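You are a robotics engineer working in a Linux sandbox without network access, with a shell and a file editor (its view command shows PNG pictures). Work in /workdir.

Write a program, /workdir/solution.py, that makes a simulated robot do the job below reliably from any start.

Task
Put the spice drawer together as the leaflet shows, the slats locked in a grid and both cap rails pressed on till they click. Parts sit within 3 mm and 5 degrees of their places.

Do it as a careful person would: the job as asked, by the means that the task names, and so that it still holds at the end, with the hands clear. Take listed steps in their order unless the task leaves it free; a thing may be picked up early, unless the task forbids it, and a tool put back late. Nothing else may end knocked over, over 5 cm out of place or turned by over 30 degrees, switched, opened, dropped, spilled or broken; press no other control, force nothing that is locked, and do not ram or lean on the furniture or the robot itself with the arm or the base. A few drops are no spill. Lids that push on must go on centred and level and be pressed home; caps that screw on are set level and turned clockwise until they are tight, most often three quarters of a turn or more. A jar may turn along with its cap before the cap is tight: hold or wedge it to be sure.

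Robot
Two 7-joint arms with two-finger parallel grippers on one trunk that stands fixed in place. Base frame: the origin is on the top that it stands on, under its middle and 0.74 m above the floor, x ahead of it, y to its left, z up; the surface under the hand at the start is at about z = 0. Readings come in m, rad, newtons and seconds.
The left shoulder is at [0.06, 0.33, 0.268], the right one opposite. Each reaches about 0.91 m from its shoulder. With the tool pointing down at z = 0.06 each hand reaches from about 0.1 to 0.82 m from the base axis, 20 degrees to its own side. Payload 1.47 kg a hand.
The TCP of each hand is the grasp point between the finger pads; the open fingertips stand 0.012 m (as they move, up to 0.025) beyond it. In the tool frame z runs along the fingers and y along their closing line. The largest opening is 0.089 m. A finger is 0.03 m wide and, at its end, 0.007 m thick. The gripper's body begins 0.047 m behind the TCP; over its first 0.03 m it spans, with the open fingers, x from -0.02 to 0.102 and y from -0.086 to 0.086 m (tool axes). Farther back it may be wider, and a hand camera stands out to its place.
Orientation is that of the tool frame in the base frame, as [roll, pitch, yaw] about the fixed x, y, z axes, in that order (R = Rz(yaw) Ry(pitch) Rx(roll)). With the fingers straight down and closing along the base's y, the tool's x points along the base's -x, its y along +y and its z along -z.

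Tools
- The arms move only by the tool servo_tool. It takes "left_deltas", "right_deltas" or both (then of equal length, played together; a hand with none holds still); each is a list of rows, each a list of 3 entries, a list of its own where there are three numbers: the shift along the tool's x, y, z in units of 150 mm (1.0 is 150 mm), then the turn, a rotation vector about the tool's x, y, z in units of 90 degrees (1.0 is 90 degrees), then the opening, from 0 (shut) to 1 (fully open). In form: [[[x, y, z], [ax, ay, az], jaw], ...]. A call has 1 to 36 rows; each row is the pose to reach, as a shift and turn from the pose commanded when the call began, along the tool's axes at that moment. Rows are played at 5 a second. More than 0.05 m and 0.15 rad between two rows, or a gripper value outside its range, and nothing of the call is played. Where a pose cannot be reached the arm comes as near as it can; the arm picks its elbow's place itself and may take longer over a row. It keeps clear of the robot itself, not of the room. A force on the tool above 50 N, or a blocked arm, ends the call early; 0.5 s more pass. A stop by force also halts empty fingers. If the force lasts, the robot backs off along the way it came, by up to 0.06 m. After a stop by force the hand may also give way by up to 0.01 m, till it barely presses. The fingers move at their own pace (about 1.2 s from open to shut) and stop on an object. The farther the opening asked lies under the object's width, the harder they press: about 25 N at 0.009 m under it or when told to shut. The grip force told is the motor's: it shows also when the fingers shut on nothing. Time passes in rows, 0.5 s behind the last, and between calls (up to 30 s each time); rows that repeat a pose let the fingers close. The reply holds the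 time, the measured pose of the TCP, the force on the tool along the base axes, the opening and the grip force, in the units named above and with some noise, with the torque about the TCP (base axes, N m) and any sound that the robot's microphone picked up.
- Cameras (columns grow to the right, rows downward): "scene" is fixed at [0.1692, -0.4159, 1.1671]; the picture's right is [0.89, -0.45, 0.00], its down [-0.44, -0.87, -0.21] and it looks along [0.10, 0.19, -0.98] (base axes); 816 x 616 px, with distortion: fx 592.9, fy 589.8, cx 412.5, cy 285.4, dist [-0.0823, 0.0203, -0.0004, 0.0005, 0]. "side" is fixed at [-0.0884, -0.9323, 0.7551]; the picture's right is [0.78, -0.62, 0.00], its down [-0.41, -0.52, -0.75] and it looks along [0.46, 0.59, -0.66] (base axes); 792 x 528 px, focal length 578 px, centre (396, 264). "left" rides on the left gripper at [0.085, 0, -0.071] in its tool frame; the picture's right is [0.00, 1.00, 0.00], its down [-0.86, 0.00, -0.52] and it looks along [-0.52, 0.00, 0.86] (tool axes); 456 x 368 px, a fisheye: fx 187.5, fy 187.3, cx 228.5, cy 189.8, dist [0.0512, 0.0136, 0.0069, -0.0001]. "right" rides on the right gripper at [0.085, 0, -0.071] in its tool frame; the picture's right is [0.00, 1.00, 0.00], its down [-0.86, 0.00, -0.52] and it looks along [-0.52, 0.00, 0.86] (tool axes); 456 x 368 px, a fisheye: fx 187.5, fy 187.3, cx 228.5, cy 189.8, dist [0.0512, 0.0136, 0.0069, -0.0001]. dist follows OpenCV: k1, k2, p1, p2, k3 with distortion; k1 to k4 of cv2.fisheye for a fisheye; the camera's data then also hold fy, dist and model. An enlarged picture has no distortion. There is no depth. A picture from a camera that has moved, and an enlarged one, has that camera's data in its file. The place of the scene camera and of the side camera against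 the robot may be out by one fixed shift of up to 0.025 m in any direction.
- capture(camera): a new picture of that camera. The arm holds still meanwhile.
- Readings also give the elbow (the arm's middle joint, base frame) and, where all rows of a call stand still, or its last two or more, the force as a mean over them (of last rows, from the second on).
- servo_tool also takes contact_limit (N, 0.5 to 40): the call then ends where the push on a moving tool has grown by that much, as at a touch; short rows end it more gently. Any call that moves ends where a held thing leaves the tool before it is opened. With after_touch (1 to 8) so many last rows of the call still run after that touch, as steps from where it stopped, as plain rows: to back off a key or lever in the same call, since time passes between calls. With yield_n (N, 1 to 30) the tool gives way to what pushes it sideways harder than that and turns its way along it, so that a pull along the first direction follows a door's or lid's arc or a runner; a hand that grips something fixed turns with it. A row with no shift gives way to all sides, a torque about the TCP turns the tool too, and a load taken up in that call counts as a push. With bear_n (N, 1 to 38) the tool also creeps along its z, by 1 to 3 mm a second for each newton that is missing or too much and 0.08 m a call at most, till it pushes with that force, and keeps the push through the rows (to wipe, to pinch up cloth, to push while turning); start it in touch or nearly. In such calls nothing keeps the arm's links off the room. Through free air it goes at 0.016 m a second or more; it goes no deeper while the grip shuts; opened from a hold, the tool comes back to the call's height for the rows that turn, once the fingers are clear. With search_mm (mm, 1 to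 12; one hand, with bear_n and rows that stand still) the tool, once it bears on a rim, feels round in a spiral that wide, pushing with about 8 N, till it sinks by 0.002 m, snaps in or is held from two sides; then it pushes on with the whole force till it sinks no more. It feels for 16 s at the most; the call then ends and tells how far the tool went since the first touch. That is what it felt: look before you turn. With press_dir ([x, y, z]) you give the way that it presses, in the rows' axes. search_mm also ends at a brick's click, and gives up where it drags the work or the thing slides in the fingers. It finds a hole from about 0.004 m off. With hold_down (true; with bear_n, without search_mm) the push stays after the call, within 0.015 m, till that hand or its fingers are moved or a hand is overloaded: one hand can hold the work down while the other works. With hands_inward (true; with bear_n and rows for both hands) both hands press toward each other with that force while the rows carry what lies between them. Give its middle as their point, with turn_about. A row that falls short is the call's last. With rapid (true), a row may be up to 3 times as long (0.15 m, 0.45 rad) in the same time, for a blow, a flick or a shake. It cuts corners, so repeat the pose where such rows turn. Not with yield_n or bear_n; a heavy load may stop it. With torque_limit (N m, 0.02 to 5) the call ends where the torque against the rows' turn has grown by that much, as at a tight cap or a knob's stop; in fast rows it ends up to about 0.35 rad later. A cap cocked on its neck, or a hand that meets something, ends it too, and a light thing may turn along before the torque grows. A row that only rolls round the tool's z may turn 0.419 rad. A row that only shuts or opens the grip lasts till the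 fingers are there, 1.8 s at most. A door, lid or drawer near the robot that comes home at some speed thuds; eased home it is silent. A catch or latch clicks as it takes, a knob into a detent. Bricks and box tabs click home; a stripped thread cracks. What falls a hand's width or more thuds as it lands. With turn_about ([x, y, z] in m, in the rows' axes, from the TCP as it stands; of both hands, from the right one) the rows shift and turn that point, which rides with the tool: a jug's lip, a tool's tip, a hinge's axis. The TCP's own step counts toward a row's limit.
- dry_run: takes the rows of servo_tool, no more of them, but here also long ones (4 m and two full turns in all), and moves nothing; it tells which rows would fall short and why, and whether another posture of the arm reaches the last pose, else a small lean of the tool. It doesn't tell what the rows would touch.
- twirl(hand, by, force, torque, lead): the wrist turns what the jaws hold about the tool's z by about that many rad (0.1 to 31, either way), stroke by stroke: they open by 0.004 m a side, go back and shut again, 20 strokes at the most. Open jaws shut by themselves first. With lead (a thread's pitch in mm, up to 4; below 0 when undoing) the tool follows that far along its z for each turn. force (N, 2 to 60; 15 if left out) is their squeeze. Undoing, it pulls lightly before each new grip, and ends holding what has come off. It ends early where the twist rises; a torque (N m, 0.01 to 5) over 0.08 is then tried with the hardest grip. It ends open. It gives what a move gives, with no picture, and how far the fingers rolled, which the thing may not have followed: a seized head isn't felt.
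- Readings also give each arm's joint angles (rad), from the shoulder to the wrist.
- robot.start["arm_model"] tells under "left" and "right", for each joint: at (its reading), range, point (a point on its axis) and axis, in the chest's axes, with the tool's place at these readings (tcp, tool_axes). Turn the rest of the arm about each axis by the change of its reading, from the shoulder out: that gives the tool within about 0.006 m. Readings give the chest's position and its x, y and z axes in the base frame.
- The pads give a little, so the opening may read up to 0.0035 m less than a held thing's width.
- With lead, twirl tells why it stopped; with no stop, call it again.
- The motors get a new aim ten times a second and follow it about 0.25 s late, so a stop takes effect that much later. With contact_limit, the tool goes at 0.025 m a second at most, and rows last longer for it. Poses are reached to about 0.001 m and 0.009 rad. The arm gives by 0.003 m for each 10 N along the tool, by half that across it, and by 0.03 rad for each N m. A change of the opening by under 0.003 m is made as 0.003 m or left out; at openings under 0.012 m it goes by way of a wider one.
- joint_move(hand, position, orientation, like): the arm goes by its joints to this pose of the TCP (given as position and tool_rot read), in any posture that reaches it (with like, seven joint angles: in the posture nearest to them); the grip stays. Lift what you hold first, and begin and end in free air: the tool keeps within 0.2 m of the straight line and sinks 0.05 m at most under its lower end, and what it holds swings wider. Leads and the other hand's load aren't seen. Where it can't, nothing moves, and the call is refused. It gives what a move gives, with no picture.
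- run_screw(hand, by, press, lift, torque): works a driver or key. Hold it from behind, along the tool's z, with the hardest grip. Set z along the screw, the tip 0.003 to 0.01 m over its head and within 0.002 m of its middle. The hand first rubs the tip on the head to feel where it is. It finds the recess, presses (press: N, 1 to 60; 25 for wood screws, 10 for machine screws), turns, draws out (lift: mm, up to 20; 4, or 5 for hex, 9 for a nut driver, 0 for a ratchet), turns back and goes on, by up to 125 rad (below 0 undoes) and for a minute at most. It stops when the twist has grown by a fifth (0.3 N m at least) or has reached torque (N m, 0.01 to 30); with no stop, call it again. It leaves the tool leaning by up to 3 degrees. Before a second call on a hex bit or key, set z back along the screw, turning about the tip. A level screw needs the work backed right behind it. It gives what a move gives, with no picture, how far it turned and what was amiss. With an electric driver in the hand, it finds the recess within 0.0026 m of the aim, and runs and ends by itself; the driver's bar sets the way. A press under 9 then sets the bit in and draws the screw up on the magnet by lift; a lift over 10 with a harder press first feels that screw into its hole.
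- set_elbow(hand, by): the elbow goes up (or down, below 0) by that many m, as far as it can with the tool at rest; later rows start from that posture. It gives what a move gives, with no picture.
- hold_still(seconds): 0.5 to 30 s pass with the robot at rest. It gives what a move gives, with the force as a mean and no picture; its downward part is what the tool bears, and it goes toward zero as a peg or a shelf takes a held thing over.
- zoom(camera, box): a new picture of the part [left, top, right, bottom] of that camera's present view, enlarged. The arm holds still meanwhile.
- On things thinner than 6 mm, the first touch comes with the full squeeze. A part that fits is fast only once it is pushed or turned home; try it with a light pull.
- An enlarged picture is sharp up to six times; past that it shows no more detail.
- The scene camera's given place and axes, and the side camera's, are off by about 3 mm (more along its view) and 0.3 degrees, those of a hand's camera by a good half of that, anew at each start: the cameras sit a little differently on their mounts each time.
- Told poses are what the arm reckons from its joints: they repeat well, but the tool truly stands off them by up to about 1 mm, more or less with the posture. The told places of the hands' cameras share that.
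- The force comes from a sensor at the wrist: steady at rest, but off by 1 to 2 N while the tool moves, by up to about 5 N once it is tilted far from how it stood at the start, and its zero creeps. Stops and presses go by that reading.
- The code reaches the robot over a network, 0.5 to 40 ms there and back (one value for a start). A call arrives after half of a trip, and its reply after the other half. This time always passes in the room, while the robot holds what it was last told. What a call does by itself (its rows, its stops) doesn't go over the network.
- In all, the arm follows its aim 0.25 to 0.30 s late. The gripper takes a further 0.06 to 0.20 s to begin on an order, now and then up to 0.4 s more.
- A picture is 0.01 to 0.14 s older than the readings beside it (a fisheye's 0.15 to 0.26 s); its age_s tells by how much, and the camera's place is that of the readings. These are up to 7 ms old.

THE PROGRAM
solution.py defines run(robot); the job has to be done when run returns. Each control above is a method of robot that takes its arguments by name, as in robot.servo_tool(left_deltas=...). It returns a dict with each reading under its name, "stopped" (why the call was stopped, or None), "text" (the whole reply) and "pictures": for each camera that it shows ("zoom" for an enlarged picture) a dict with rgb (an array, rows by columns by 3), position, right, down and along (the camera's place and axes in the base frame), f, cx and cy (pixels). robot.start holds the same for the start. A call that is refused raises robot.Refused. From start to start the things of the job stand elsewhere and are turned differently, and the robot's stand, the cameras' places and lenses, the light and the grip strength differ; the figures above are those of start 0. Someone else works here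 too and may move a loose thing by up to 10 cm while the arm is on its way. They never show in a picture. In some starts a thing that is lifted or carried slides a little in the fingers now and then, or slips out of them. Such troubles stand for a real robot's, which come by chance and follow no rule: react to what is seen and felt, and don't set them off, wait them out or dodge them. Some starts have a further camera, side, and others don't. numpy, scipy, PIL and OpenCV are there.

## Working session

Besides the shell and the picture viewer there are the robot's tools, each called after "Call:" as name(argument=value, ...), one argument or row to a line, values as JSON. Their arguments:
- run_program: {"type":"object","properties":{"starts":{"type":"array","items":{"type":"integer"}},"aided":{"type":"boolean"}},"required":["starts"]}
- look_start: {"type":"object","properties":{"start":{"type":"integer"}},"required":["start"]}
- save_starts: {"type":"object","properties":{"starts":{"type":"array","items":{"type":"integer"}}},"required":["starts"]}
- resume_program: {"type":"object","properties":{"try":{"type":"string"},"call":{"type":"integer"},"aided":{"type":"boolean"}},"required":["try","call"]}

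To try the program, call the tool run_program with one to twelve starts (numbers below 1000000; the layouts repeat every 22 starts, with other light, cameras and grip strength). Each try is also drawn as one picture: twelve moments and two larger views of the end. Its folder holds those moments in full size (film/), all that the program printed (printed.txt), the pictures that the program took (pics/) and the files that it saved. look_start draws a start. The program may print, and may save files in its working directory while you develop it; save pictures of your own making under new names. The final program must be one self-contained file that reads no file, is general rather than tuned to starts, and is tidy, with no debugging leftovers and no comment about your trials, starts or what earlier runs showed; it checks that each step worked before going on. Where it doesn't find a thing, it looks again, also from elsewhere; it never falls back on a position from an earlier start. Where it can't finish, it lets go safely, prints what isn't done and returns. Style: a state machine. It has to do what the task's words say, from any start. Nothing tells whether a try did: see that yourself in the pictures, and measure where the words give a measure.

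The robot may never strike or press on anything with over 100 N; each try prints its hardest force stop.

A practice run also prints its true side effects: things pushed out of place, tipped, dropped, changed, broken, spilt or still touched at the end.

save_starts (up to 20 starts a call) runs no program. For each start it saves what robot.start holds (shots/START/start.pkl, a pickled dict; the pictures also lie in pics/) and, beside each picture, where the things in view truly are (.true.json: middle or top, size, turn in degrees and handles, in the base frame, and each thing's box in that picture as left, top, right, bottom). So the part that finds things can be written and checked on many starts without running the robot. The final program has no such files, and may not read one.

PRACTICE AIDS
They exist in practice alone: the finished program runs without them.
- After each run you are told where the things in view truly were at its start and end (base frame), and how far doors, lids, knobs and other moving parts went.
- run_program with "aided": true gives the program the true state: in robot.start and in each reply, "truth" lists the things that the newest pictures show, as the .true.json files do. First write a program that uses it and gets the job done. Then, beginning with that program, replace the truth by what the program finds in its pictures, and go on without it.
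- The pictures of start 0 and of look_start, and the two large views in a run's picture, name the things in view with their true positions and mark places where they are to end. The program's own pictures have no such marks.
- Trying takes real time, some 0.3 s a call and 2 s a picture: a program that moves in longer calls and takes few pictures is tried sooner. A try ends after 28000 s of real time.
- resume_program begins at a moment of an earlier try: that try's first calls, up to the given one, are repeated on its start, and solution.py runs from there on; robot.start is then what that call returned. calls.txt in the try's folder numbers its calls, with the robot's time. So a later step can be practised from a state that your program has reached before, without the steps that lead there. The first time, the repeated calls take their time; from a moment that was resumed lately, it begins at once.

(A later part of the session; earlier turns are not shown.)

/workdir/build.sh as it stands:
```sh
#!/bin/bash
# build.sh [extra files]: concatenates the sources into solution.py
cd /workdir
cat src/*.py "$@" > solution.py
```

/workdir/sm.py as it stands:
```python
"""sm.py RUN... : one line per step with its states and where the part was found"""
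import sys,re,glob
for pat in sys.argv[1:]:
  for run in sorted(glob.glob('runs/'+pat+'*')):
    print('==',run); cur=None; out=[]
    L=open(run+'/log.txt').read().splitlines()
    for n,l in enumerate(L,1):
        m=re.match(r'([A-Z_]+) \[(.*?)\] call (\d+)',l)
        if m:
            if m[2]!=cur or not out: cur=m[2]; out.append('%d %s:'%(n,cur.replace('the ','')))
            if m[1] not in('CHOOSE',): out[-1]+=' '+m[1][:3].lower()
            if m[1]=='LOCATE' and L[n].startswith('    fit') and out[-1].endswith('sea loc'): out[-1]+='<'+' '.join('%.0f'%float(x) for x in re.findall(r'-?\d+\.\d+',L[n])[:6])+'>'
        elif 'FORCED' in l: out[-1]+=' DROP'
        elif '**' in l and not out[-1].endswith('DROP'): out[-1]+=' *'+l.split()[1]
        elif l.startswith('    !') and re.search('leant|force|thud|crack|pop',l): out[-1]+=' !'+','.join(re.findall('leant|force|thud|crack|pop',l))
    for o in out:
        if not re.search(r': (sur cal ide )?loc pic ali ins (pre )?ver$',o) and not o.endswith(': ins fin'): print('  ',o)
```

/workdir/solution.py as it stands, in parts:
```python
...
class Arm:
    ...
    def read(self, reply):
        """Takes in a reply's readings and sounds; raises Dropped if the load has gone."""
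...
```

```bash
cd /workdir; sed -n 305,442p src/g_job.py; cat tail_dev.py; ./build.sh tail_dev.py; python -c "import ast;ast.parse(open('solution.py').read())"
```

```text
                   @ pose_of((-0.02 - 0.02 * lean, aside, 0), (roll, 0, 0))
                   @ pose_of(turn=(0, lean, 0)) @ hand_pose((0, 0, tip_reach(0)), turn))

    def pushes(self):
        """The ways to push the part lengthwise, first those after which it can be gripped: each is
        an arm, the fingers' first pose and their shift."""
        part, room, whole = self.part, self.room(self.part, BEYOND), self.room(None, BEYOND)
        snug, hand, stirs = min(Solid(part.placed).gap(room), 0) - 2 * MM, hand_boxes(0), []
        for length, side in itertools.product((0.04, 0.055, 0.07, 0.085), (1, -1)):
            way = side * unit(part.pose[:3, 0] * (1, 1, 0))
            shifts = [pose_of(share * length * way) for share in (0.3, 0.6, 0.9, 1)]
            if Solid(*[(shift @ part.pose, part.shape.boxes) for shift in shifts]).gap(room) < snug:
                continue
            shift = pose_of((length + RUN_UP) * way)
            pushes = [(arm, tips, shift) for tips in self.pokes(way)
                      if Solid((tips, hand), (backed(tips, 0.03), hand)).gap(whole) > 1.5 * MM
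                      and Solid((shifts[1] @ tips, hand), (shift @ tips, hand)).gap(room) > 1.5 * MM
                      for arm in self.nearest_arms(part.middle) if arm.may_reach(tips)]
            if pushes and any(self.options(shifts[2] @ part.pose)):
                yield from pushes[:8]
            else:
                stirs += pushes[:8]
        yield from stirs

    def free_place(self):
        """The tool's nearest pose over a place on the table with room for its load and itself."""
        arm, shape, widest, best = self.arm, self.part.shape, 0, self.arm.aim
        others = solid_of(self.things(self.part) + [each.foot for each in self.arms])
        depth, yaw = apply(HAND_DOWN @ arm.hold, shape.corners)[:, 2].min(), arm.split(arm.aim)[1]
        spots = np.array(list(itertools.product(*[np.arange(*ends, 0.015) for ends in WORKSPACE.T],
                                                np.arange(-2, 3) * PI / 4)))
        remoteness = np.linalg.norm(spots * (1, 1, 0.1) - (*arm.aim[:2, 3], 0), axis=1)
        for x, y, turn in spots[np.argsort(remoteness)]:
            tool = hand_pose((x, y, -depth), yaw + turn)
            ends, above = apply(tool @ arm.hold, ends_of(shape))[:, :2], raised(tool, 0.15)
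            if ((ends == np.clip(ends, *WORKSPACE)).all() and arm.may_reach(tool, 0.5)
                    and distance(above, arm.kept_in_reach(above)) < MM):
                gap = arm.gaps([tool], others)[0]
                if gap > widest:
                    widest, best = gap, raised(tool, 0.025)
                if gap == CLEARANCE:
                    break
        return best

    def meetings(self):
        """The ways to pass the held part on, a right angle nearer to its top: each is the pose of
        the hand that gives, the other hand's grasp and the way round to the seat."""
        giver, taker, ways = self.arm, self.partner(self.arm), {}
        grasps = [grasp for quarter in ((0,) if self.grasp.quarter % 2 else (1, 3))
                  for grasp in grasps_of(self.part.shape, quarter)]
        for grasp, yaw in itertools.product(sorted(grasps, key=lambda grasp: grasp.cost), (PI, 0)):
            offered = rolled(-giver.side * PI / 4) @ hand_pose((0, 0, 0), yaw)
            taken, kind = offered @ giver.hold @ grasp.pose, (grasp.quarter, grasp.pose[0, 0] > 0)
            hands = [Solid((pose, hand_boxes(width)), (pose, finger_boxes(width + 0.024)))
                     for pose, width in ((offered, giver.width), (taken, grasp.width))]
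            if kind not in ways and taken[2, 2] < -0.5 and hands[0].gap(hands[1]) > HANDS_APART:
                flip = self.seat_flip(taker, grasp)
                if grasp.quarter or flip is not None:
                    ways[kind] = pose_of(-taken[:3, 3] / 2) @ offered, grasp, flip
        for turn, (offered, grasp, flip) in itertools.product((0, 0.5, -0.5, 1, -1), ways.values()):
            offered = pose_of(MEETING, (0, 0, turn)) @ offered
            if giver.may_reach(offered) and taker.may_reach(offered @ giver.hold @ grasp.pose):
                yield offered, grasp, flip

    def hover(self, inwards=0.0):
        """The tool's pose that holds the part over its seat, or drawn in by a share from there."""
        target = self.target(self.flip)
        shift = inwards * (self.frame.pose - target)[:2, 3]
        return pose_of((*shift, self.step.entrance + HOVER)) @ target @ inverse(self.arm.hold)


# ---------------------------------------------------------------- the state machine

VISITS = 12  # how often one step may enter the same state
NUDGES = ((0, 0), (0.8, 0), (0, 1.3), (0, -1.3), (1.5, 0), (-0.9, 0), (0.8, 2), (0.8, -2))  # mm
SEATED = np.array([0.004, 0.003])  # the largest misfit, as measured, of a part in its seat


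class State(Enum):
    SURVEY = auto()
    CALIBRATE = auto()
    IDENTIFY = auto()
    CHOOSE = auto()
    LOCATE = auto()
    SEARCH = auto()
    DISLODGE = auto()
    PICK = auto()
    RESTAGE = auto()
    HAND_OVER = auto()
    ALIGN = auto()
    INSERT = auto()
    PRESS = auto()
    VERIFY = auto()
    RECOVER = auto()
    INSPECT = auto()
    FINISH = auto()


class Job(Planner):
    """The state machine: each state is a method of its name that returns the next state.

    For the present part, source holds where it stood at first, misses counts searches in vain,
    caught counts how often it stuck on its way in, and away points from the end that did.
    """

    def __init__(self, robot):
        super().__init__(robot)
        self.views, self.visits = [], Counter()
        self.source, self.misses, self.caught, self.away = [], 0, 0, 1

    def run(self):
        state = State.SURVEY
        while state is not State.FINISH and self.visits[state] < VISITS:
            self.visits[state] += 1
            try:
                state = getattr(self, state.name.lower())()
            except Dropped:
                state = State.SEARCH
            except Blocked:
                state = State.RECOVER
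        self.finish()

    # ---- finding the kit

    def survey(self):
        """Looks the table over, each time from higher up, and finds the frame."""
        self.views = self.tour(0.33 + 0.03 * min(self.visits[State.SURVEY] - 1, 2))
        self.frame = self.frame or next(iter(Finder(self.views, []).find([FRAME])), None)
        if not self.frame:
            return State.SURVEY if self.visits[State.SURVEY] < 3 else State.FINISH
        return State.IDENTIFY if self.visits[State.IDENTIFY] else State.CALIBRATE

    def calibrate(self):
        """Takes both hands round the frame, to learn how their cameras sit."""
        views = [view for arm in self.arms[::-1]
                 for view in self.ring(arm, self.frame.middle, 0.22, 0.18)]
        fit_mounts(self.frame, views, self.things(self.frame))
        self.place_frame(self.frame.pose)


# ================= development hooks
import pickle, time
_LOG = open('log.txt', 'w'); _VIEWS = []; _T0 = time.process_time(); _CTX = {'state': '', 't': 0}
np.set_printoptions(precision=4, suppress=True, linewidth=170)
def _show(p): return '(%.1f %.1f %.1f | %.2f %.2f %.2f)' % (*(p[:3, 3] * 1000), *Rotation.from_matrix(p[:3, :3]).as_euler('xyz', degrees=True))
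def _log(*a): print(*a, file=_LOG, flush=True)
def _pack(things): return [(t.shape.name, t.pose, t.shape.boxes) for t in things if t.shape]
_look = Arm.look
def _look2(self, *a, **k):
    v = _look(self, *a, **k); v.n = len(_VIEWS); j = _CTX['job']
    _VIEWS.append(dict(tag=_CTX['state'], arm=self.name, told=v.told, focal=v.focal, centre=v.centre, rgb=v.image.astype(np.uint8), gripper=v.gripper, mount=self.mount, things=_pack(j.things()), truth=_CTX.get('truth'), held=self.held and (self.held.shape.name, self.hold)))
    if _CTX.get('truth') and j.part and _CTX['state'] not in ('survey', 'calibrate'):
        t = min(_CTX['truth'], key=lambda t: np.linalg.norm(t['centre'] - j.part.middle))
        _log('    truth', t['name'], t['centre'], t['yaw'], t['tilt'], t['foot_top_z'], 'believed', j.part.middle)
    return v
Arm.look = _look2
_read = Arm.read
def _read2(self, reply):
    _CTX['t'] = reply.get('time_s', 0); self.reply = reply
    x = [l for l in reply.get('text', '').splitlines() if not l.startswith(('left_', 'right_', 'chest', 'time', 'stops so far', 'head pan')) and 'joints allow a turn' not in l and 'as much as was asked' not in l and 'picture' not in l]
    if x and _CTX['state']: _log('    !', self.name, ' / '.join(x)[:300])
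    _read(self, reply)
Arm.read = _read2
_play = Arm.play
def _play2(self, path, **o):
    r = _play(self, path, **o)
    if not r and not o: _log('    short', self.name, len(path), _show(self.pose), 'of', _show(path[-1]), 'q', self.reply.get(self.name + '_joint angles'), self.stopped[:150])
    return r
Arm.play = _play2
_can = Arm.can_reach
def _can2(self, poses):
    r = _can(self, poses)
    if not r: _log('    no reach', self.name, [_show(p) for p in poses])
    return r
Arm.can_reach = _can2
_fit = Fit.__init__
def _fit2(self, thing, views, others, spread, *a, **k):
    _fit(self, thing, views, others, spread, *a, **k)
    if _CTX['state'] != 'calibrate':
        pv = pose_of(k.get('pivot', thing.shape.middle))
        _log('    fit', thing.shape.name, 'v%d-%d' % (views[0].n, views[-1].n), _show(self.pose), 'step', np.round(step_between(thing.pose @ pv, self.pose @ pv) * 1000, 1), 'sup %.2f end %.2f n %d ev %.0f' % (self.support, self.end_support, self.seen, self.evidence))
Fit.__init__ = _fit2
_feel = Arm.feel
def _feel2(self, goal, force):
    r = _feel(self, goal, force); j = _CTX['job']
    if _CTX['state'] in ('insert', 'press', 'dislodge'):
        _log('      feel', r, _show(self.held.pose if self.held else self.pose), np.round(self.load, 2))
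    return r
Arm.feel = _feel2
_misfit = Bench.misfit
def _misfit2(self, part, step):
    r = _misfit(self, part, step); _log('      misfit', np.round(r * 1000, 1)); return r
Bench.misfit = _misfit2
_STATES, _RESUME = [], None
def _state_of(j, state):
    T = j.things()
    if j.part is not None and j.part not in T: T = T + [j.part]
    return dict(state=state, things=_pack(T), fitted=[(T.index(p), x) for p, x in j.fitted.items()], done=9 - len(j.steps), part=j.part and T.index(j.part), source=j.source,
                arm=j.arm and j.arms.index(j.arm), grasp=j.grasp and tuple(j.grasp)[:6], flip=j.flip,
                arms=[dict(mount=a.mount, held=bool(a.held), hold=a.hold, clicks=a.clicks, opening=a.opening) for a in j.arms])
def _resumed(j):
    S, j.survey = _RESUME, _survey.__get__(j)
    shapes = [FRAME, *KIT, *RACKS.values()]
    T = [Thing(next(s for s in shapes if s.name == n and (n != 'rack' or np.allclose(s.boxes, b))), p) for n, p, b in S['things']]
    j.frame, j.parts = T[0], [t for t in T[1:] if t.shape in (*RACKS, RAIL, LEAFLET)]
    j.fixtures = [t for t in T[1:] if t not in j.parts]
    j.fitted, j.steps, j.part = {T[i]: x for i, x in S['fitted']}, STEPS[S['done']:], S['part'] and T[S['part']]
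    j.source, j.flip, j.grasp = S['source'], S['flip'], S['grasp'] and Grasp(*S['grasp'])
    j.arm = None if S['arm'] is None else j.arms[S['arm']]
    for a, s in zip(j.arms, S['arms']):
        a.mount, a.hold, a.clicks, a.opening, a.held = s['mount'], s['hold'], s['clicks'], s['opening'], j.part if s['held'] else None
    return State[S['state']]
def _wrap(name):
    f = getattr(Job, name)
    def g(self):
        _CTX['state'] = name; _CTX['job'] = self; _CTX.setdefault('seq', []).append(name)
        _STATES.append(_state_of(self, name.upper()))
        _log('%s [%s] call %d t=%.0f cpu=%.0f' % (name.upper(), self.steps[0].name if self.steps else '', _CTX['calls'], _CTX['t'], time.process_time() - _T0))
        try: return f(self)
        except (Dropped, Blocked) as e:
            _log('    **', type(e).__name__, [_show(a.pose) for a in self.arms]); _CTX['seq'].append(type(e).__name__.upper()); raise
        finally:
            if name == 'calibrate': _log('    mounts', [_show(a.mount) for a in self.arms], _show(self.frame.pose))
            if name in ('pick', 'hand_over') and self.grasp: _log('    grasp', self.arm.name, 'q', self.grasp.quarter, 'along %.0f open %.0f w %.1f' % (self.grasp.along * 1000, self.grasp.opening * 1000, self.arm.width * 1000), _show(self.grasp.pose))
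    setattr(Job, name, g)
for _s in State: _wrap(_s.name.lower())
_run, _survey = run, Job.survey
Job.survey = lambda j: _resumed(j) if _RESUME else _survey(j)
_choose = Job.choose
Job.choose = lambda j: State.FINISH if _RESUME and 9 - len(j.steps) >= _RESUME['done'] + _CTX.get('more', 1) else _choose(j)
class _Robot:
    def __init__(s, r): s._r = r
    def __getattr__(s, k):
        f = getattr(s._r, k)
        if k in ('start', 'Refused'): return f
        def g(**kw):
            _CTX['calls'] += 1
            try: r = f(**kw)
            except s._r.Refused as e:
                _log('    refused', k, str(e)[:200]); raise
            if k == 'dry_run' and 'every row is in reach' not in r['text']: _log('    dry:', r['text'][:400].replace('\n', ' / '))
            if r.get('truth'): _CTX['truth'] = r['truth']
            return r
        return g
def run(robot):
    _CTX['calls'] = 0
    if _RESUME:
        robot.start['pictures'] = {n: robot.capture(camera=n)['pictures'][n] for n in ('left', 'right')}
        _CTX['calls'] = _RESUME['call'] + 2
    try: _run(_Robot(robot))
    finally:
        pickle.dump(_VIEWS, open('data.pkl', 'wb')); pickle.dump(_STATES, open('states.pkl', 'wb'))
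        c = Counter(_CTX['seq']); base = dict(survey=1, calibrate=1, identify=1, choose=10, locate=9, pick=9, align=9, insert=9, verify=9, press=2, inspect=1, finish=1)
        print('extra', {k: v - base.get(k, 0) for k, v in c.items() if v != base.get(k, 0)}, 't=%.0f cpu=%.0f' % (_CTX['t'], time.process_time() - _T0))
```

Call:
run_program(
  starts=[22,25,35,36],
)

```text
start 22: the program ran to its end; ended at 926 s after 497 calls; force stops 0; side effects: none; picture: runs/036_start22/film.png
truly, at the start (base frame, m): drawer back panel middle [0.33, 0.025, 0.04], turned 180.0 degrees; spice drawer front middle [0.33, -0.499, 0.055], turned 0.0 degrees; short divider slat middle [0.33, 0.078, 0.032], turned 0.0 degrees; short divider slat middle [0.33, 0.126, 0.032], turned 0.0 degrees; short divider slat middle [0.33, 0.174, 0.032], turned 0.0 degrees; long divider slat middle [0.33, -0.385, 0.032], turned 0.0 degrees; long divider slat middle [0.33, -0.433, 0.032], turned 0.0 degrees; cap rail middle [0.39, 0.282, 0.007], turned -108.0 degrees; cap rail middle [0.36, -0.682, 0.007], turned 91.0 degrees; drawer leaflet middle [0.589, -0.135, 0.133], turned -93.0 degrees; drawer frame middle [0.315, -0.18, 0.046], turned -90.0 degrees
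truly, at the end (base frame, m): drawer back panel middle [0.419, -0.18, 0.043], turned 90.0 degrees; spice drawer front middle [0.188, -0.181, 0.058], turned -90.0 degrees; short divider slat middle [0.315, -0.247, 0.035], turned 0.0 degrees; short divider slat middle [0.315, -0.18, 0.035], turned 0.0 degrees; short divider slat middle [0.315, -0.113, 0.035], turned 0.0 degrees; long divider slat middle [0.349, -0.18, 0.035], turned 90.0 degrees; long divider slat middle [0.281, -0.18, 0.035], turned 90.0 degrees; cap rail middle [0.315, -0.043, 0.086], turned -90.0 degrees; cap rail middle [0.315, -0.319, 0.086], turned 90.0 degrees
The drawer is assembled.
extra {'locate': 2, 'pick': 1, 'align': 2, 'insert': 1, 'DROPPED': 1, 'search': 2, 'hand_over': 1} t=926 cpu=96

start 25: the program ran to its end; ended at 966 s after 505 calls; force stops 0; side effects: none; picture: runs/036_start25/film.png
truly, at the start (base frame, m): drawer back panel middle [0.33, 0.025, 0.04], turned -180.0 degrees; spice drawer front middle [0.404, -0.672, 0.05], turned 0.0 degrees; short divider slat middle [0.33, 0.078, 0.032], turned 0.0 degrees; short divider slat middle [0.33, 0.126, 0.032], turned 0.0 degrees; short divider slat middle [0.33, 0.174, 0.032], turned 0.0 degrees; long divider slat middle [0.33, -0.385, 0.032], turned 0.0 degrees; long divider slat middle [0.33, -0.433, 0.032], turned 0.0 degrees; cap rail middle [0.232, 0.268, 0.007], turned -88.0 degrees; cap rail middle [0.437, -0.561, 0.007], turned -94.0 degrees; drawer leaflet middle [0.608, -0.163, 0.133], turned -89.0 degrees; drawer frame middle [0.315, -0.18, 0.046], turned -90.0 degrees
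truly, at the end (base frame, m): drawer back panel middle [0.419, -0.181, 0.043], turned 90.0 degrees; spice drawer front middle [0.188, -0.18, 0.058], turned -90.0 degrees; short divider slat middle [0.315, -0.247, 0.035], turned 0.0 degrees; short divider slat middle [0.315, -0.18, 0.035], turned 0.0 degrees; short divider slat middle [0.315, -0.113, 0.035], turned 0.0 degrees; long divider slat middle [0.349, -0.18, 0.035], turned 90.0 degrees; long divider slat middle [0.281, -0.179, 0.035], turned 90.0 degrees; cap rail middle [0.315, -0.042, 0.086], turned -90.0 degrees; cap rail middle [0.315, -0.318, 0.086], turned -90.0 degrees
The drawer is assembled.
extra {'locate': 4, 'pick': 4, 'BLOCKED': 4, 'recover': 4, 'search': 4} t=966 cpu=96

start 35: the program ran to its end; ended at 761 s after 414 calls; force stops 0; side effects: none; picture: runs/036_start35/film.png
truly, at the start (base frame, m): drawer back panel middle [0.33, 0.025, 0.04], turned 180.0 degrees; spice drawer front middle [0.33, -0.499, 0.055], turned 0.0 degrees; short divider slat middle [0.33, 0.078, 0.032], turned 0.0 degrees; short divider slat middle [0.33, 0.126, 0.032], turned 0.0 degrees; short divider slat middle [0.33, 0.174, 0.032], turned 0.0 degrees; long divider slat middle [0.33, -0.385, 0.032], turned 0.0 degrees; long divider slat middle [0.33, -0.433, 0.032], turned 0.0 degrees; cap rail middle [0.35, 0.251, 0.007], turned -95.0 degrees; cap rail middle [0.385, -0.622, 0.007], turned -83.0 degrees; drawer leaflet middle [0.599, -0.097, 0.133], turned -84.0 degrees; drawer frame middle [0.315, -0.18, 0.046], turned -90.0 degrees
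truly, at the end (base frame, m): drawer back panel middle [0.419, -0.18, 0.043], turned 90.0 degrees; spice drawer front middle [0.188, -0.18, 0.058], turned -90.0 degrees; short divider slat middle [0.315, -0.247, 0.035], turned 0.0 degrees; short divider slat middle [0.315, -0.18, 0.035], turned 0.0 degrees; short divider slat middle [0.315, -0.113, 0.035], turned 0.0 degrees; long divider slat middle [0.348, -0.18, 0.035], turned 90.0 degrees; long divider slat middle [0.281, -0.18, 0.035], turned 90.0 degrees; cap rail middle [0.315, -0.042, 0.086], turned -90.0 degrees; cap rail middle [0.315, -0.318, 0.086], turned 90.0 degrees
The drawer is assembled.
extra {'locate': 1, 'pick': 1, 'restage': 1} t=761 cpu=59

start 36: the program ran to its end; ended at 739 s after 402 calls; force stops 0; side effects: none; picture: runs/036_start36/film.png
truly, at the start (base frame, m): drawer back panel middle [0.33, 0.025, 0.04], turned -180.0 degrees; spice drawer front middle [0.33, -0.499, 0.055], turned 0.0 degrees; short divider slat middle [0.33, 0.078, 0.032], turned 0.0 degrees; short divider slat middle [0.33, 0.126, 0.032], turned 0.0 degrees; short divider slat middle [0.33, 0.174, 0.032], turned 0.0 degrees; long divider slat middle [0.33, -0.385, 0.032], turned 0.0 degrees; long divider slat middle [0.33, -0.433, 0.032], turned 0.0 degrees; cap rail middle [0.293, 0.28, 0.007], turned 91.0 degrees; cap rail middle [0.362, -0.676, 0.007], turned 88.0 degrees; drawer leaflet middle [0.602, -0.094, 0.133], turned -88.0 degrees; drawer frame middle [0.315, -0.18, 0.046], turned -90.0 degrees
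truly, at the end (base frame, m): drawer back panel middle [0.418, -0.181, 0.043], turned 90.0 degrees; spice drawer front middle [0.188, -0.179, 0.058], turned -90.0 degrees; short divider slat middle [0.314, -0.247, 0.035], turned 0.0 degrees; short divider slat middle [0.315, -0.18, 0.035], turned 0.0 degrees; short divider slat middle [0.315, -0.113, 0.035], turned 0.0 degrees; long divider slat middle [0.349, -0.18, 0.035], turned 90.0 degrees; long divider slat middle [0.281, -0.18, 0.035], turned 90.0 degrees; cap rail middle [0.315, -0.042, 0.086], turned 90.0 degrees; cap rail middle [0.314, -0.318, 0.086], turned 90.0 degrees
The drawer is assembled.
extra {} t=739 cpu=73
```

```bash
cd /workdir; python sm.py 036; grep -n "^[A-Z]" runs/036_start25/log.txt | head -50; grep -n "Blocked" runs/036_start25/log.txt | cut -c1-200
```

```text
== runs/036_start22
   154 front: loc pic ali ins ali ins ver
   211 right short slat: loc pic ali *Dropped sea loc pic han ali ins ver
   396 left cap rail: loc sea loc<484 266 1 -0 0 -18> pic ali ins pre ver
== runs/036_start25
   248 left cap rail: loc pic *Blocked rec sea loc<234 268 0 0 -0 2> pic *Blocked rec sea loc<234 268 0 0 -0 2> pic *Blocked rec sea loc<234 268 0 0 -0 2> pic *Blocked rec sea loc<234 268 0 0 -0 2> pic ali ins pre ver
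== runs/036_start35
   251 left cap rail: loc pic res loc pic ali ins pre ver
== runs/036_start36
1:SURVEY [the back panel] call 0 t=0 cpu=0
4:CALIBRATE [the back panel] call 35 t=73 cpu=5
6:IDENTIFY [the back panel] call 54 t=127 cpu=6
35:CHOOSE [the back panel] call 54 t=127 cpu=38
36:LOCATE [the back panel] call 54 t=127 cpu=38
38:PICK [the back panel] call 57 t=162 cpu=40
40:ALIGN [the back panel] call 63 t=172 cpu=40
43:INSERT [the back panel] call 66 t=178 cpu=40
58:VERIFY [the back panel] call 85 t=205 cpu=40
63:CHOOSE [the front] call 90 t=213 cpu=40
64:LOCATE [the front] call 90 t=213 cpu=40
66:PICK [the front] call 96 t=233 cpu=43
68:ALIGN [the front] call 102 t=243 cpu=43
71:INSERT [the front] call 105 t=250 cpu=43
87:VERIFY [the front] call 125 t=280 cpu=44
92:CHOOSE [the right short slat] call 130 t=288 cpu=44
93:LOCATE [the right short slat] call 130 t=288 cpu=44
95:PICK [the right short slat] call 135 t=306 cpu=45
97:ALIGN [the right short slat] call 141 t=316 cpu=45
100:INSERT [the right short slat] call 144 t=321 cpu=45
113:VERIFY [the right short slat] call 161 t=346 cpu=45
118:CHOOSE [the middle short slat] call 166 t=356 cpu=46
119:LOCATE [the middle short slat] call 166 t=356 cpu=46
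121:PICK [the middle short slat] call 169 t=363 cpu=46
123:ALIGN [the middle short slat] call 175 t=373 cpu=46
126:INSERT [the middle short slat] call 178 t=378 cpu=46
139:VERIFY [the middle short slat] call 195 t=402 cpu=46
144:CHOOSE [the left short slat] call 200 t=410 cpu=46
145:LOCATE [the left short slat] call 200 t=410 cpu=46
147:PICK [the left short slat] call 203 t=416 cpu=46
149:ALIGN [the left short slat] call 209 t=426 cpu=46
152:INSERT [the left short slat] call 212 t=431 cpu=47
166:VERIFY [the left short slat] call 230 t=457 cpu=47
171:CHOOSE [the far long slat] call 235 t=464 cpu=47
172:LOCATE [the far long slat] call 235 t=464 cpu=47
174:PICK [the far long slat] call 241 t=484 cpu=48
176:ALIGN [the far long slat] call 247 t=493 cpu=48
179:INSERT [the far long slat] call 250 t=498 cpu=48
194:VERIFY [the far long slat] call 269 t=526 cpu=48
199:CHOOSE [the near long slat] call 274 t=534 cpu=49
200:LOCATE [the near long slat] call 274 t=534 cpu=49
202:PICK [the near long slat] call 277 t=540 cpu=49
204:ALIGN [the near long slat] call 283 t=550 cpu=49
207:INSERT [the near long slat] call 286 t=555 cpu=49
222:VERIFY [the near long slat] call 305 t=582 cpu=49
227:CHOOSE [the right cap rail] call 310 t=589 cpu=49
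228:LOCATE [the right cap rail] call 310 t=589 cpu=49
230:PICK [the right cap rail] call 313 t=597 cpu=50
232:ALIGN [the right cap rail] call 319 t=606 cpu=50
235:INSERT [the right cap rail] call 322 t=611 cpu=51
254:    ** Blocked ['(240.9 267.9 84.1 | -179.79 -0.29 1.72)', '(280.2 -559.8 330.2 | 179.97 0.11 0.11)']
277:    ** Blocked ['(242.4 268.0 83.2 | 179.79 -0.23 1.60)', '(279.6 -560.2 330.2 | 179.97 0.11 0.11)']
300:    ** Blocked ['(241.4 268.0 86.0 | -179.91 -0.40 1.66)', '(279.6 -560.2 330.2 | 179.97 0.11 0.11)']
323:    ** Blocked ['(241.5 268.2 85.3 | 179.85 -0.52 1.78)', '(279.6 -560.2 330.2 | 179.97 0.11 0.11)']
```

```bash
cd /workdir; cat src/e_arm.py src/f_grasps.py
```

```text
# ---------------------------------------------------------------- the arms

HAND_DOWN = np.diag([-1.0, 1.0, -1.0, 1.0])
WRIST_OFFSET = (0.076, 0.247)  # from the TCP to the wrist's middle: aside and back
NEAREST, FULL_STRETCH = 0.185, 0.638  # the wrist's range from the shoulder
ROW_TURN = 0.13
CLEARANCE = 0.028  # what a move through the air keeps off things
GIVE, TWIST_GIVE = 0.3 * MM, 0.03  # how far the arm gives for each N and N m


class Dropped(Exception):
    """The held part has left the fingers."""


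class Blocked(Exception):
    """A move through free air has ended before its goal."""


def hand_pose(position, yaw):
    """The tool pointing down; at yaw 0 its camera is on the side of the base's -x."""
    return pose_of(position, (0, 0, yaw)) @ HAND_DOWN


def backed(pose, length):
    """A tool's pose drawn back along its fingers."""
    return pose @ pose_of((0, 0, -length))


def line(start, goal, step):
    """A straight path, without its start, in steps that fit into the robot's rows."""
    rows = max(distance(start, goal) / step, angle_between(start, goal) / ROW_TURN, 1)
    count = int(np.ceil(rows))
    return [blend(start, goal, (k + 1) / count) for k in range(count)]


class Arm:
    """One arm: its last readings, the pose it was last sent to (aim), its load and its camera."""

    def __init__(self, robot, name):
        self.robot, self.name = robot, name
        self.shoulder = np.array(robot.start["arm_model"][name]["point"][0][:2])
        self.height = robot.start["chest position"][2]
        self.side = np.sign(self.shoulder[1])
        self.mount, self.held, self.hold, self.clicks = np.eye(4), None, None, 0
        self.read(robot.start)
        self.aim, self.opening = self.pose, FULL_OPENING

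    @property
    def hand(self):
        return Obstacle(self.pose, hand_boxes(self.width))

    @property
    def foot(self):
        return Obstacle(pose_of((*self.shoulder, 0)), PILLAR)

    @property
    def upper_arm(self):
        bearing = self.bearing(self.pose[:3, 3])
        return Obstacle(pose_of((*self.shoulder, 0), (0, 0, bearing)), UPPER_ARM)

    @property
    def home(self):
        return hand_pose((0.28, self.shoulder[1] + 0.23 * self.side, 0.33), PI)

    def read(self, reply):
        """Takes in a reply's readings and sounds; raises Dropped if the load has gone."""
        self.pose = pose_of(reply[self.name + "_position"])
        self.pose[:3, :3] = Rotation.from_euler("xyz", reply[self.name + "_tool_rot"]).as_matrix()
        self.width = reply[self.name + "_grip_width"]
        self.load = np.r_[reply[self.name + "_contact_force"], reply[self.name + "_torque"]]
        self.stopped = reply.get("stopped") or ""
        heard = " ".join(text for text in reply.get("text", "").splitlines()
                         if text.startswith("heard"))
        self.clicks += ("snap" in heard) - ("pop" in heard)
        if self.held:
            self.held.pose = self.pose @ self.hold
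            if self.width < 3 * MM or "left the tool" in self.stopped:
                self.held, self.aim = None, self.pose if self.stopped else self.aim
                raise Dropped

    def rows(self, path):
        """A path as the robot's rows; their turns run on past half a revolution."""
        rows, last = [], np.zeros(3)
        for pose in path:
            shift, turn = step_between(self.aim, pose).reshape(2, 3)
            last = min((turn + 2 * PI * k * unit(turn) for k in (0, -1, 1)),
                       key=lambda vector: np.linalg.norm(vector - last))
            rows.append([(shift / 0.15).tolist(), (last / (PI / 2)).tolist(),
                         float(self.opening / FULL_OPENING)])
        return {self.name + "_deltas": rows}

    def play(self, path, **options):
        """Goes through the poses of a path; tells whether the tool got to its end."""
        for first in range(0, len(path), 36):
            piece, start = path[first:first + 36], self.aim
            try:
                reply = self.robot.servo_tool(**self.rows(piece), **options)
            except self.robot.Refused:
                return False
            self.aim = piece[-1]
            self.read(reply)
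            if "on the row's line" in reply["text"]:
                self.aim = min(line(start, piece[-1], 0.2 * MM),
                               key=lambda pose: distance(pose, self.pose))
                return False
            allowed = 0.008 + 0.0004 * np.linalg.norm(self.load[:3])
            if (self.stopped or angle_between(self.pose, self.aim) > 0.06
                    or distance(self.pose, self.aim) > allowed):
                self.aim = self.pose
                return False
        return True

    def go(self, path):
        """Goes through free air; raises Blocked if the tool does not get to the path's end."""
        path = [self.aim] + [self.drawn_in(pose) for pose in path + path[-1:] * 2]
        steps = [step for start, goal in zip(path, path[1:]) for step in line(start, goal, 0.045)]
        if not self.play(steps):
            raise Blocked

    def glide(self, goal, step=0.025):
        self.go(line(self.aim, goal, step))

    def feel(self, goal, force):
        """Goes slowly towards a goal; tells whether it met something on the way."""
        return not self.play(line(self.aim, goal, 0.004) + [goal] * 2, contact_limit=force)

    def grip(self, opening):
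        self.opening = opening
        self.play([self.aim])
        self.play([self.aim] * 3)

    def take(self, thing, hold):
        self.held, self.hold = thing, hold
        thing.pose = self.pose @ hold

    def let_go(self, opening):
        self.held = None
        self.grip(min(opening, FULL_OPENING))

    def eased(self, load):
        """The aim, shifted level and turned about the upright as far as a load bends the arm."""
        shift = GIVE * np.where(np.abs(load[:2]) > 1, np.clip(load[:2], -6, 6), 0)
        return self.shifted(shift, TWIST_GIVE * load[5] * (abs(load[5]) > 0.08))

    def steered(self, goal, points):
        """The aim, corrected so that points that ride with the tool come over their goals."""
        miss = (apply(goal, points) - apply(self.pose, points)).mean(axis=0)
        twist = (self.pose[:3, :3] @ turn_between(self.pose, goal))[2]
        return self.shifted(0.7 * miss[:2], 0.5 * twist)

    def shifted(self, shift, twist):
        place = self.aim[:3, 3]
        return pose_of(place + (*shift, 0), (0, 0, twist)) @ pose_of(-place) @ self.aim

    def bearing(self, position):
        offset = position[:2] - self.shoulder
        return np.arctan2(offset[1], offset[0])

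    def split(self, pose):
        """A pose as the wrist's turn (0 to 2 pi, with its stops at both ends), yaw and lean."""
        _, _, z, w = Rotation.from_matrix((pose @ HAND_DOWN)[:3, :3]).as_quat()
        bearing = self.bearing(pose[:3, 3])
        wrist = (2 * np.arctan2(z, w) - bearing) % (2 * PI)
        return wrist, bearing + wrist, turn_between(hand_pose((0, 0, 0), bearing + wrist), pose)

    def slack(self, pose):
        """How much farther the arm could stretch at a pose."""
        x, y, z = apply(inverse(pose), (*self.shoulder, self.height))
        return FULL_STRETCH - np.hypot(np.hypot(x, y) - WRIST_OFFSET[0], z + WRIST_OFFSET[1])

    def drawn_in(self, pose):
        """A pose, drawn in as far as the arm's length and the workspace's far side ask."""
        for _ in range(3):
            shift = unit(pose[:2, 3] - self.shoulder) * min(self.slack(pose), 0)
            pose = pose_of((*shift, 0)) @ pose
        return pose_of((min(FARTHEST - self.body(pose).farthest, 0), 0, 0)) @ pose

    def may_reach(self, pose, wrist_margin=0.3):
        """Whether a pose is within the arm's and the wrist's range, and off the other shoulder."""
        tool, camera, wrist = apply(pose, [(0, 0, 0), (0.11, 0, -0.1), (0, 0, -0.2)])[:, :2]
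        other = self.shoulder * (1, -1)
        return (np.linalg.norm(wrist - self.shoulder) > NEAREST and self.slack(pose) > 0.005
                and np.linalg.norm(tool - other) > 0.2 and np.linalg.norm(camera - other) > 0.148
                and abs(self.split(pose)[0] - PI) < PI - wrist_margin)

    def kept_in_reach(self, pose):
        """The nearest pose that is in reach, and well away from both shoulders."""
        for shoulder in (self.shoulder, self.shoulder * (1, -1)):
            offset = pose[:2, 3] - shoulder
            shift = unit(offset) * max(NEAREST + 0.05 - np.linalg.norm(offset), 0)
            pose = pose_of((*shift, 0)) @ pose
        return self.drawn_in(pose)

    def polar(self, pose):
        """A pose as its radius and bearing from the shoulder, its height, yaw and lean."""
        _, yaw, lean = self.split(pose)
        radius = np.linalg.norm(pose[:2, 3] - self.shoulder)
        return np.array([radius, self.bearing(pose[:3, 3]), pose[2, 3], yaw, *lean])

    def sweep(self, start, goal, step=0.033):
        """A path that swings round the shoulder and turns the way the wrist allows."""
        first, last, path = self.polar(start), self.polar(goal), []
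        change = last - first
        length = np.linalg.norm(change[:3] * (1, max(first[0], last[0]), 1))
        turn = abs(change[3]) + np.linalg.norm(change[4:])
        count = int(np.ceil(max(length / step, turn / ROW_TURN, 1)))
        for radius, bearing, z, yaw, *lean in np.linspace(first, last, count + 1)[1:]:
            x, y = self.shoulder + radius * np.array([np.cos(bearing), np.sin(bearing)])
            path.append(hand_pose((x, y, z), yaw) @ pose_of(turn=lean))
        return path

    def body(self, pose):
        """The hand and its load, with the tool at a pose."""
        load = [(pose @ self.hold, self.held.shape.boxes)] if self.held else []
        return Solid((pose, hand_boxes(max(self.opening, self.width))), *load)

    def gaps(self, path, solid):
        """How far, up to the clearance that is wanted, the hand and its load keep off a solid."""
        return np.array([min(CLEARANCE, self.body(pose).gap(solid)) for pose in path])

    def can_reach(self, poses):
        """Whether the arm can go through these poses in turn, by a dry run."""
        path = [step for start, goal in zip([self.aim] + poses, poses)
                for step in self.sweep(start, goal)[::-6][::-1]]
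        try:
            return "every row is in reach" in self.robot.dry_run(**self.rows(path[-36:]))["text"]
        except self.robot.Refused:
            return False

    def straighten(self):
        """Brings the elbow back over the line from the shoulder to the tool."""
        bearing, wrist = self.bearing(self.aim[:3, 3]), self.split(self.aim)[0]
        like = np.array([-self.side * bearing, -0.4, 0, 2.2, 0, 1.2, self.side * (wrist - PI)])
        try:
            self.read(self.robot.joint_move(
                hand=self.name, position=self.aim[:3, 3].tolist(), like=like.tolist(),
                orientation=Rotation.from_matrix(self.aim[:3, :3]).as_euler("xyz").tolist()))
        except self.robot.Refused:
            return
        if self.stopped:
            self.aim = self.pose

    def look(self, points, margin=0.012):
        """An enlarged picture that holds the points, as far as the camera sees them."""
        local = apply(inverse(self.pose @ CAMERA), points)
        off_axis = np.arctan2(np.linalg.norm(local[:, :2], axis=1), local[:, 2])
        lens = self.robot.start["pictures"][self.name]
        radius = off_axis * np.polyval([*lens["dist"][::-1], 1], np.minimum(off_axis, 1.2) ** 2)
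        pixels = (lens["cx"], lens["cy"]) + lens["f"] * radius[:, None] * unit(local[:, :2])
        size = np.array(lens["rgb"].shape[1::-1])
        pixels = np.clip(pixels, (0.14 * size[0], 0), (0.86 * size[0], 0.8 * size[1]))
        pad = lens["f"] * margin / np.linalg.norm(local, axis=1).min()
        low, high = pixels.min(axis=0) - pad, pixels.max(axis=0) + pad
        half = np.clip((high - low) / 2, 38, size / 2)
        middle = np.clip((low + high) / 2, half, size - half)
        window = np.concatenate([middle - half, middle + half]).astype(int)
        reply = self.robot.zoom(camera=self.name, box=window.tolist())
        return View(reply["pictures"]["zoom"], self)


# ---------------------------------------------------------------- grasps

SLANTS = 0.15 * np.arange(-4, 5)
BITES = np.array([26, 19, 14, 11.5, 8, 4.7]) * MM  # how far the fingertips reach over a part


class Grasp(NamedTuple):
    """The tool's pose in a part's axes, and the fingers' distance when they meet it and before.

    quarter counts right angles round the part's length from the grasp that comes from its top;
    along is the distance from its middle. A part that is pinched at a slant swings into line as
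    it is lifted: in_line is the grasp that it has then.
    """
    pose: np.ndarray
    width: float
    opening: float
    quarter: int
    along: float
    cost: float
    in_line: "Grasp | None" = None

    @property
    def lifted(self):
        return self.in_line or self

    def clears(self, pose, solid):
        """Whether the hand keeps off a solid, open and shut, when the part is at this pose."""
        tool = pose @ self.pose
        return (Solid((backed(tool, 2 * MM), hand_boxes(self.opening))).gap(solid) > 2 * MM
                and Solid((tool, hand_boxes(self.width))).gap(solid) > 0.7 * MM)


def jaws_on(width, height, bite, slant, yaw):
    """The tool's pose, from the middle of a bar's top, and the width that its fingers take in
    when they reach by bite past both edges of that top."""
    drop = width * abs(np.sin(slant))
    skew = min(height, (bite + drop) / np.cos(slant)) * np.sin(slant)
    span = width * np.cos(slant) + abs(skew)
    return rolled(slant) @ hand_pose((0, -skew / 2, tip_reach(span) - bite - drop / 2), yaw), span


@cache
def grasps_of(shape, quarter, slant=0.0):
    """The grasps of a shape from one side, or at a slant to it, the best first."""
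    turn, solid, grasps = rolled(quarter * PI / 2), Solid((np.eye(4), shape.boxes)), []
    pitch, penalty = (0.01, 10 + 8 * abs(slant)) if slant else (0.005, 0)
    for handle in shape.handles:
        low, high = np.sort(apply(inverse(turn), handle), axis=0)
        _, width, height = high - low
        swings = slant and width < 2 * height
        if abs(slant) > 0.35 and not swings:
            continue
        count = (high[0] - 4 * MM) // pitch * (high[0] > 0.02)
        bites = [bite for bite in (BITES[2:] if slant else BITES) if bite < height + 0.008]
        places, bites = np.arange(-count, count + 1) * pitch, bites[:3 if slant else 5]
        for yaw, along, (shallow, bite) in itertools.product((0, PI), places, enumerate(bites)):
            top = turn @ pose_of((along, (low[1] + high[1]) / 2, high[2]))
            pose, span = jaws_on(width, height, bite, slant, yaw)
            if (span + 6 * MM > FULL_OPENING
                    or Solid((top @ pose, hand_boxes(span + 4 * MM))).gap(solid) < 1.5 * MM):
                continue
            off = (abs(abs(along) - shape.aside) / 2 if quarter
                   else abs(along * np.cos(yaw) + shape.lead))
            cost = off / 0.02 + 0.6 * shallow + penalty
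            straight = top @ jaws_on(width, height, bite, 0, yaw)[0]
            in_line = Grasp(straight, width, width + 0.012, quarter, along, 0) if swings else None
            grasps += [Grasp(top @ pose, span, min(span + spare * MM, FULL_OPENING), quarter, along,
                             cost + 0.5 * narrow, in_line)
                       for narrow, spare in enumerate((24, 12, 6))]
    return sorted(grasps, key=lambda grasp: grasp.cost)
```

```bash
cd /workdir; sed -n 246,360p runs/036_start25/log.txt | cut -c1-260 | grep -v "^    fit" ; cat runs/036_start25/calls.txt | sed -n 345,375p | cut -c1-200
```

```text
CHOOSE [the left cap rail] call 348 t=647 cpu=51
LOCATE [the left cap rail] call 348 t=647 cpu=51
PICK [the left cap rail] call 353 t=661 cpu=51
    ! left left hand out of reach, approached as far as the arm can: row 1 (row 1: the arm would meet the robot's body; short by 0.011 m and 0.0 rad)
    short left 4 (240.9 267.9 84.1 | -179.79 -0.29 1.72) of (241.0 268.3 59.2 | -180.00 -0.27 1.70) q [0.072, -0.944, 0.415, 3.157, 0.415, 0.925, 0.096] 
    ** Blocked ['(240.9 267.9 84.1 | -179.79 -0.29 1.72)', '(280.2 -559.8 330.2 | 179.97 0.11 0.11)']
    grasp left q 0 along 10 open 30 w 29.5 (10.0 0.0 26.8 | 180.00 0.00 -0.00)
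RECOVER [the left cap rail] call 354 t=662 cpu=51
    refused joint_move it found no way there; nothing moved
SEARCH [the left cap rail] call 356 t=663 cpu=51
      misfit [324.6 -78. ]
LOCATE [the left cap rail] call 376 t=696 cpu=61
PICK [the left cap rail] call 379 t=715 cpu=62
    ! left left hand out of reach, approached as far as the arm can: row 1 (row 1: the arm would meet the robot's body; short by 0.01 m and 0.0 rad)
    short left 4 (242.4 268.0 83.2 | 179.79 -0.23 1.60) of (243.3 268.4 59.2 | -179.99 -0.25 1.69) q [0.061, -0.932, 0.415, 3.156, 0.426, 0.915, 0.08] 
    ** Blocked ['(242.4 268.0 83.2 | 179.79 -0.23 1.60)', '(279.6 -560.2 330.2 | 179.97 0.11 0.11)']
    grasp left q 0 along 10 open 30 w 30.0 (10.0 0.0 26.8 | 180.00 0.00 -0.00)
RECOVER [the left cap rail] call 380 t=716 cpu=62
    refused joint_move it found no way there; nothing moved
SEARCH [the left cap rail] call 382 t=718 cpu=62
      misfit [324.8 -77.8]
LOCATE [the left cap rail] call 402 t=751 cpu=72
PICK [the left cap rail] call 405 t=770 cpu=72
    ! left left hand out of reach, approached as far as the arm can: row 1 (row 1: the arm would meet the robot's body; short by 0.012 m and 0.0 rad)
    short left 4 (241.4 268.0 86.0 | -179.91 -0.40 1.66) of (243.5 268.3 59.2 | -179.99 -0.29 1.69) q [0.059, -0.956, 0.424, 3.154, 0.426, 0.939, 0.086] 
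    ** Blocked ['(241.4 268.0 86.0 | -179.91 -0.40 1.66)', '(279.6 -560.2 330.2 | 179.97 0.11 0.11)']
    grasp left q 0 along 10 open 30 w 30.0 (10.0 0.0 26.8 | 180.00 0.00 -0.00)
RECOVER [the left cap rail] call 406 t=771 cpu=72
    refused joint_move it found no way there; nothing moved
SEARCH [the left cap rail] call 408 t=772 cpu=72
      misfit [324.8 -77.4]
LOCATE [the left cap rail] call 428 t=806 cpu=83
PICK [the left cap rail] call 431 t=824 cpu=83
    ! left left hand out of reach, approached as far as the arm can: row 1 (row 1: the arm would meet the robot's body; short by 0.014 m and 0.0 rad)
    short left 4 (241.5 268.2 85.3 | 179.85 -0.52 1.78) of (243.3 268.4 56.9 | -179.99 -0.37 1.69) q [0.054, -0.956, 0.435, 3.157, 0.44, 0.935, 0.077] 
    ** Blocked ['(241.5 268.2 85.3 | 179.85 -0.52 1.78)', '(279.6 -560.2 330.2 | 179.97 0.11 0.11)']
    grasp left q 0 along 10 open 30 w 30.0 (10.0 0.0 24.3 | 180.00 0.00 -0.00)
RECOVER [the left cap rail] call 432 t=825 cpu=83
    refused joint_move it found no way there; nothing moved
SEARCH [the left cap rail] call 434 t=826 cpu=83
      misfit [324.9 -77.9]
LOCATE [the left cap rail] call 454 t=860 cpu=94
PICK [the left cap rail] call 457 t=879 cpu=94
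    grasp left q 0 along 10 open 30 w 18.0 (10.0 0.0 26.8 | 180.00 0.00 -0.00)
ALIGN [the left cap rail] call 463 t=890 cpu=94
INSERT [the left cap rail] call 466 t=895 cpu=94
      feel False (314.1 -42.4 112.1 | 0.10 0.39 -0.06) [-0.4  -0.7  -1.4   0.1  -0.08  0.  ]
      feel False (314.2 -42.3 105.3 | 0.10 0.39 -0.06) [-0.2  -0.6  -1.4   0.1  -0.05 -0.01]
      feel False (314.0 -42.2 97.7 | 0.10 0.39 -0.06) [ 0.1  -0.4  -1.    0.06 -0.01 -0.01]
      feel False (314.2 -41.9 90.5 | 0.10 0.39 -0.06) [-0.1  -0.4  -1.4   0.07 -0.04 -0.01]
      feel False (314.1 -41.6 84.1 | 0.10 0.39 -0.06) [ 0.3  -0.1  -1.2   0.    0.03 -0.01]
      feel False (314.7 -41.8 77.3 | 0.10 0.33 -0.06) [ 2.1   0.4  -1.8   0.04 -0.1  -0.02]
      feel False (314.9 -41.9 75.5 | 0.10 0.39 -0.06) [ 1.3  -0.1  -0.5   0.05  0.01 -0.01]
      feel True (315.0 -42.0 75.5 | 0.10 0.39 -0.06) [ 0.3   0.2   0.4   0.11 -0.01  0.02]
PRESS [the left cap rail] call 479 t=913 cpu=94
      feel True (314.9 -42.2 118.4 | -179.79 0.17 -0.11) [-0.3   0.    0.1   0.07 -0.03 -0.01]
    ! left heard: snap
VERIFY [the left cap rail] call 489 t=926 cpu=94
345 643.3 s zoom
346 646.1 s servo_tool
347 646.1 s zoom
348 647.1 s joint_move
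349 651.5 s servo_tool
350 653.3 s joint_move
351 653.3 s dry_run
352 660.8 s servo_tool
353 660.8 s zoom
354 661.7 s servo_tool
355 663.1 s servo_tool
356 664.3 s servo_tool
357 665.5 s servo_tool
358 667.5 s servo_tool
359 668.2 s servo_tool
360 669.4 s servo_tool
361 670.6 s servo_tool
362 675.6 s servo_tool
363 675.7 s zoom
364 679.1 s servo_tool
365 679.1 s zoom
366 682.5 s servo_tool
367 682.6 s zoom
368 686.0 s servo_tool
369 686.0 s zoom
370 689.4 s servo_tool
371 689.5 s zoom
372 692.9 s servo_tool
373 692.9 s zoom
374 696.3 s servo_tool
375 696.4 s zoom
```

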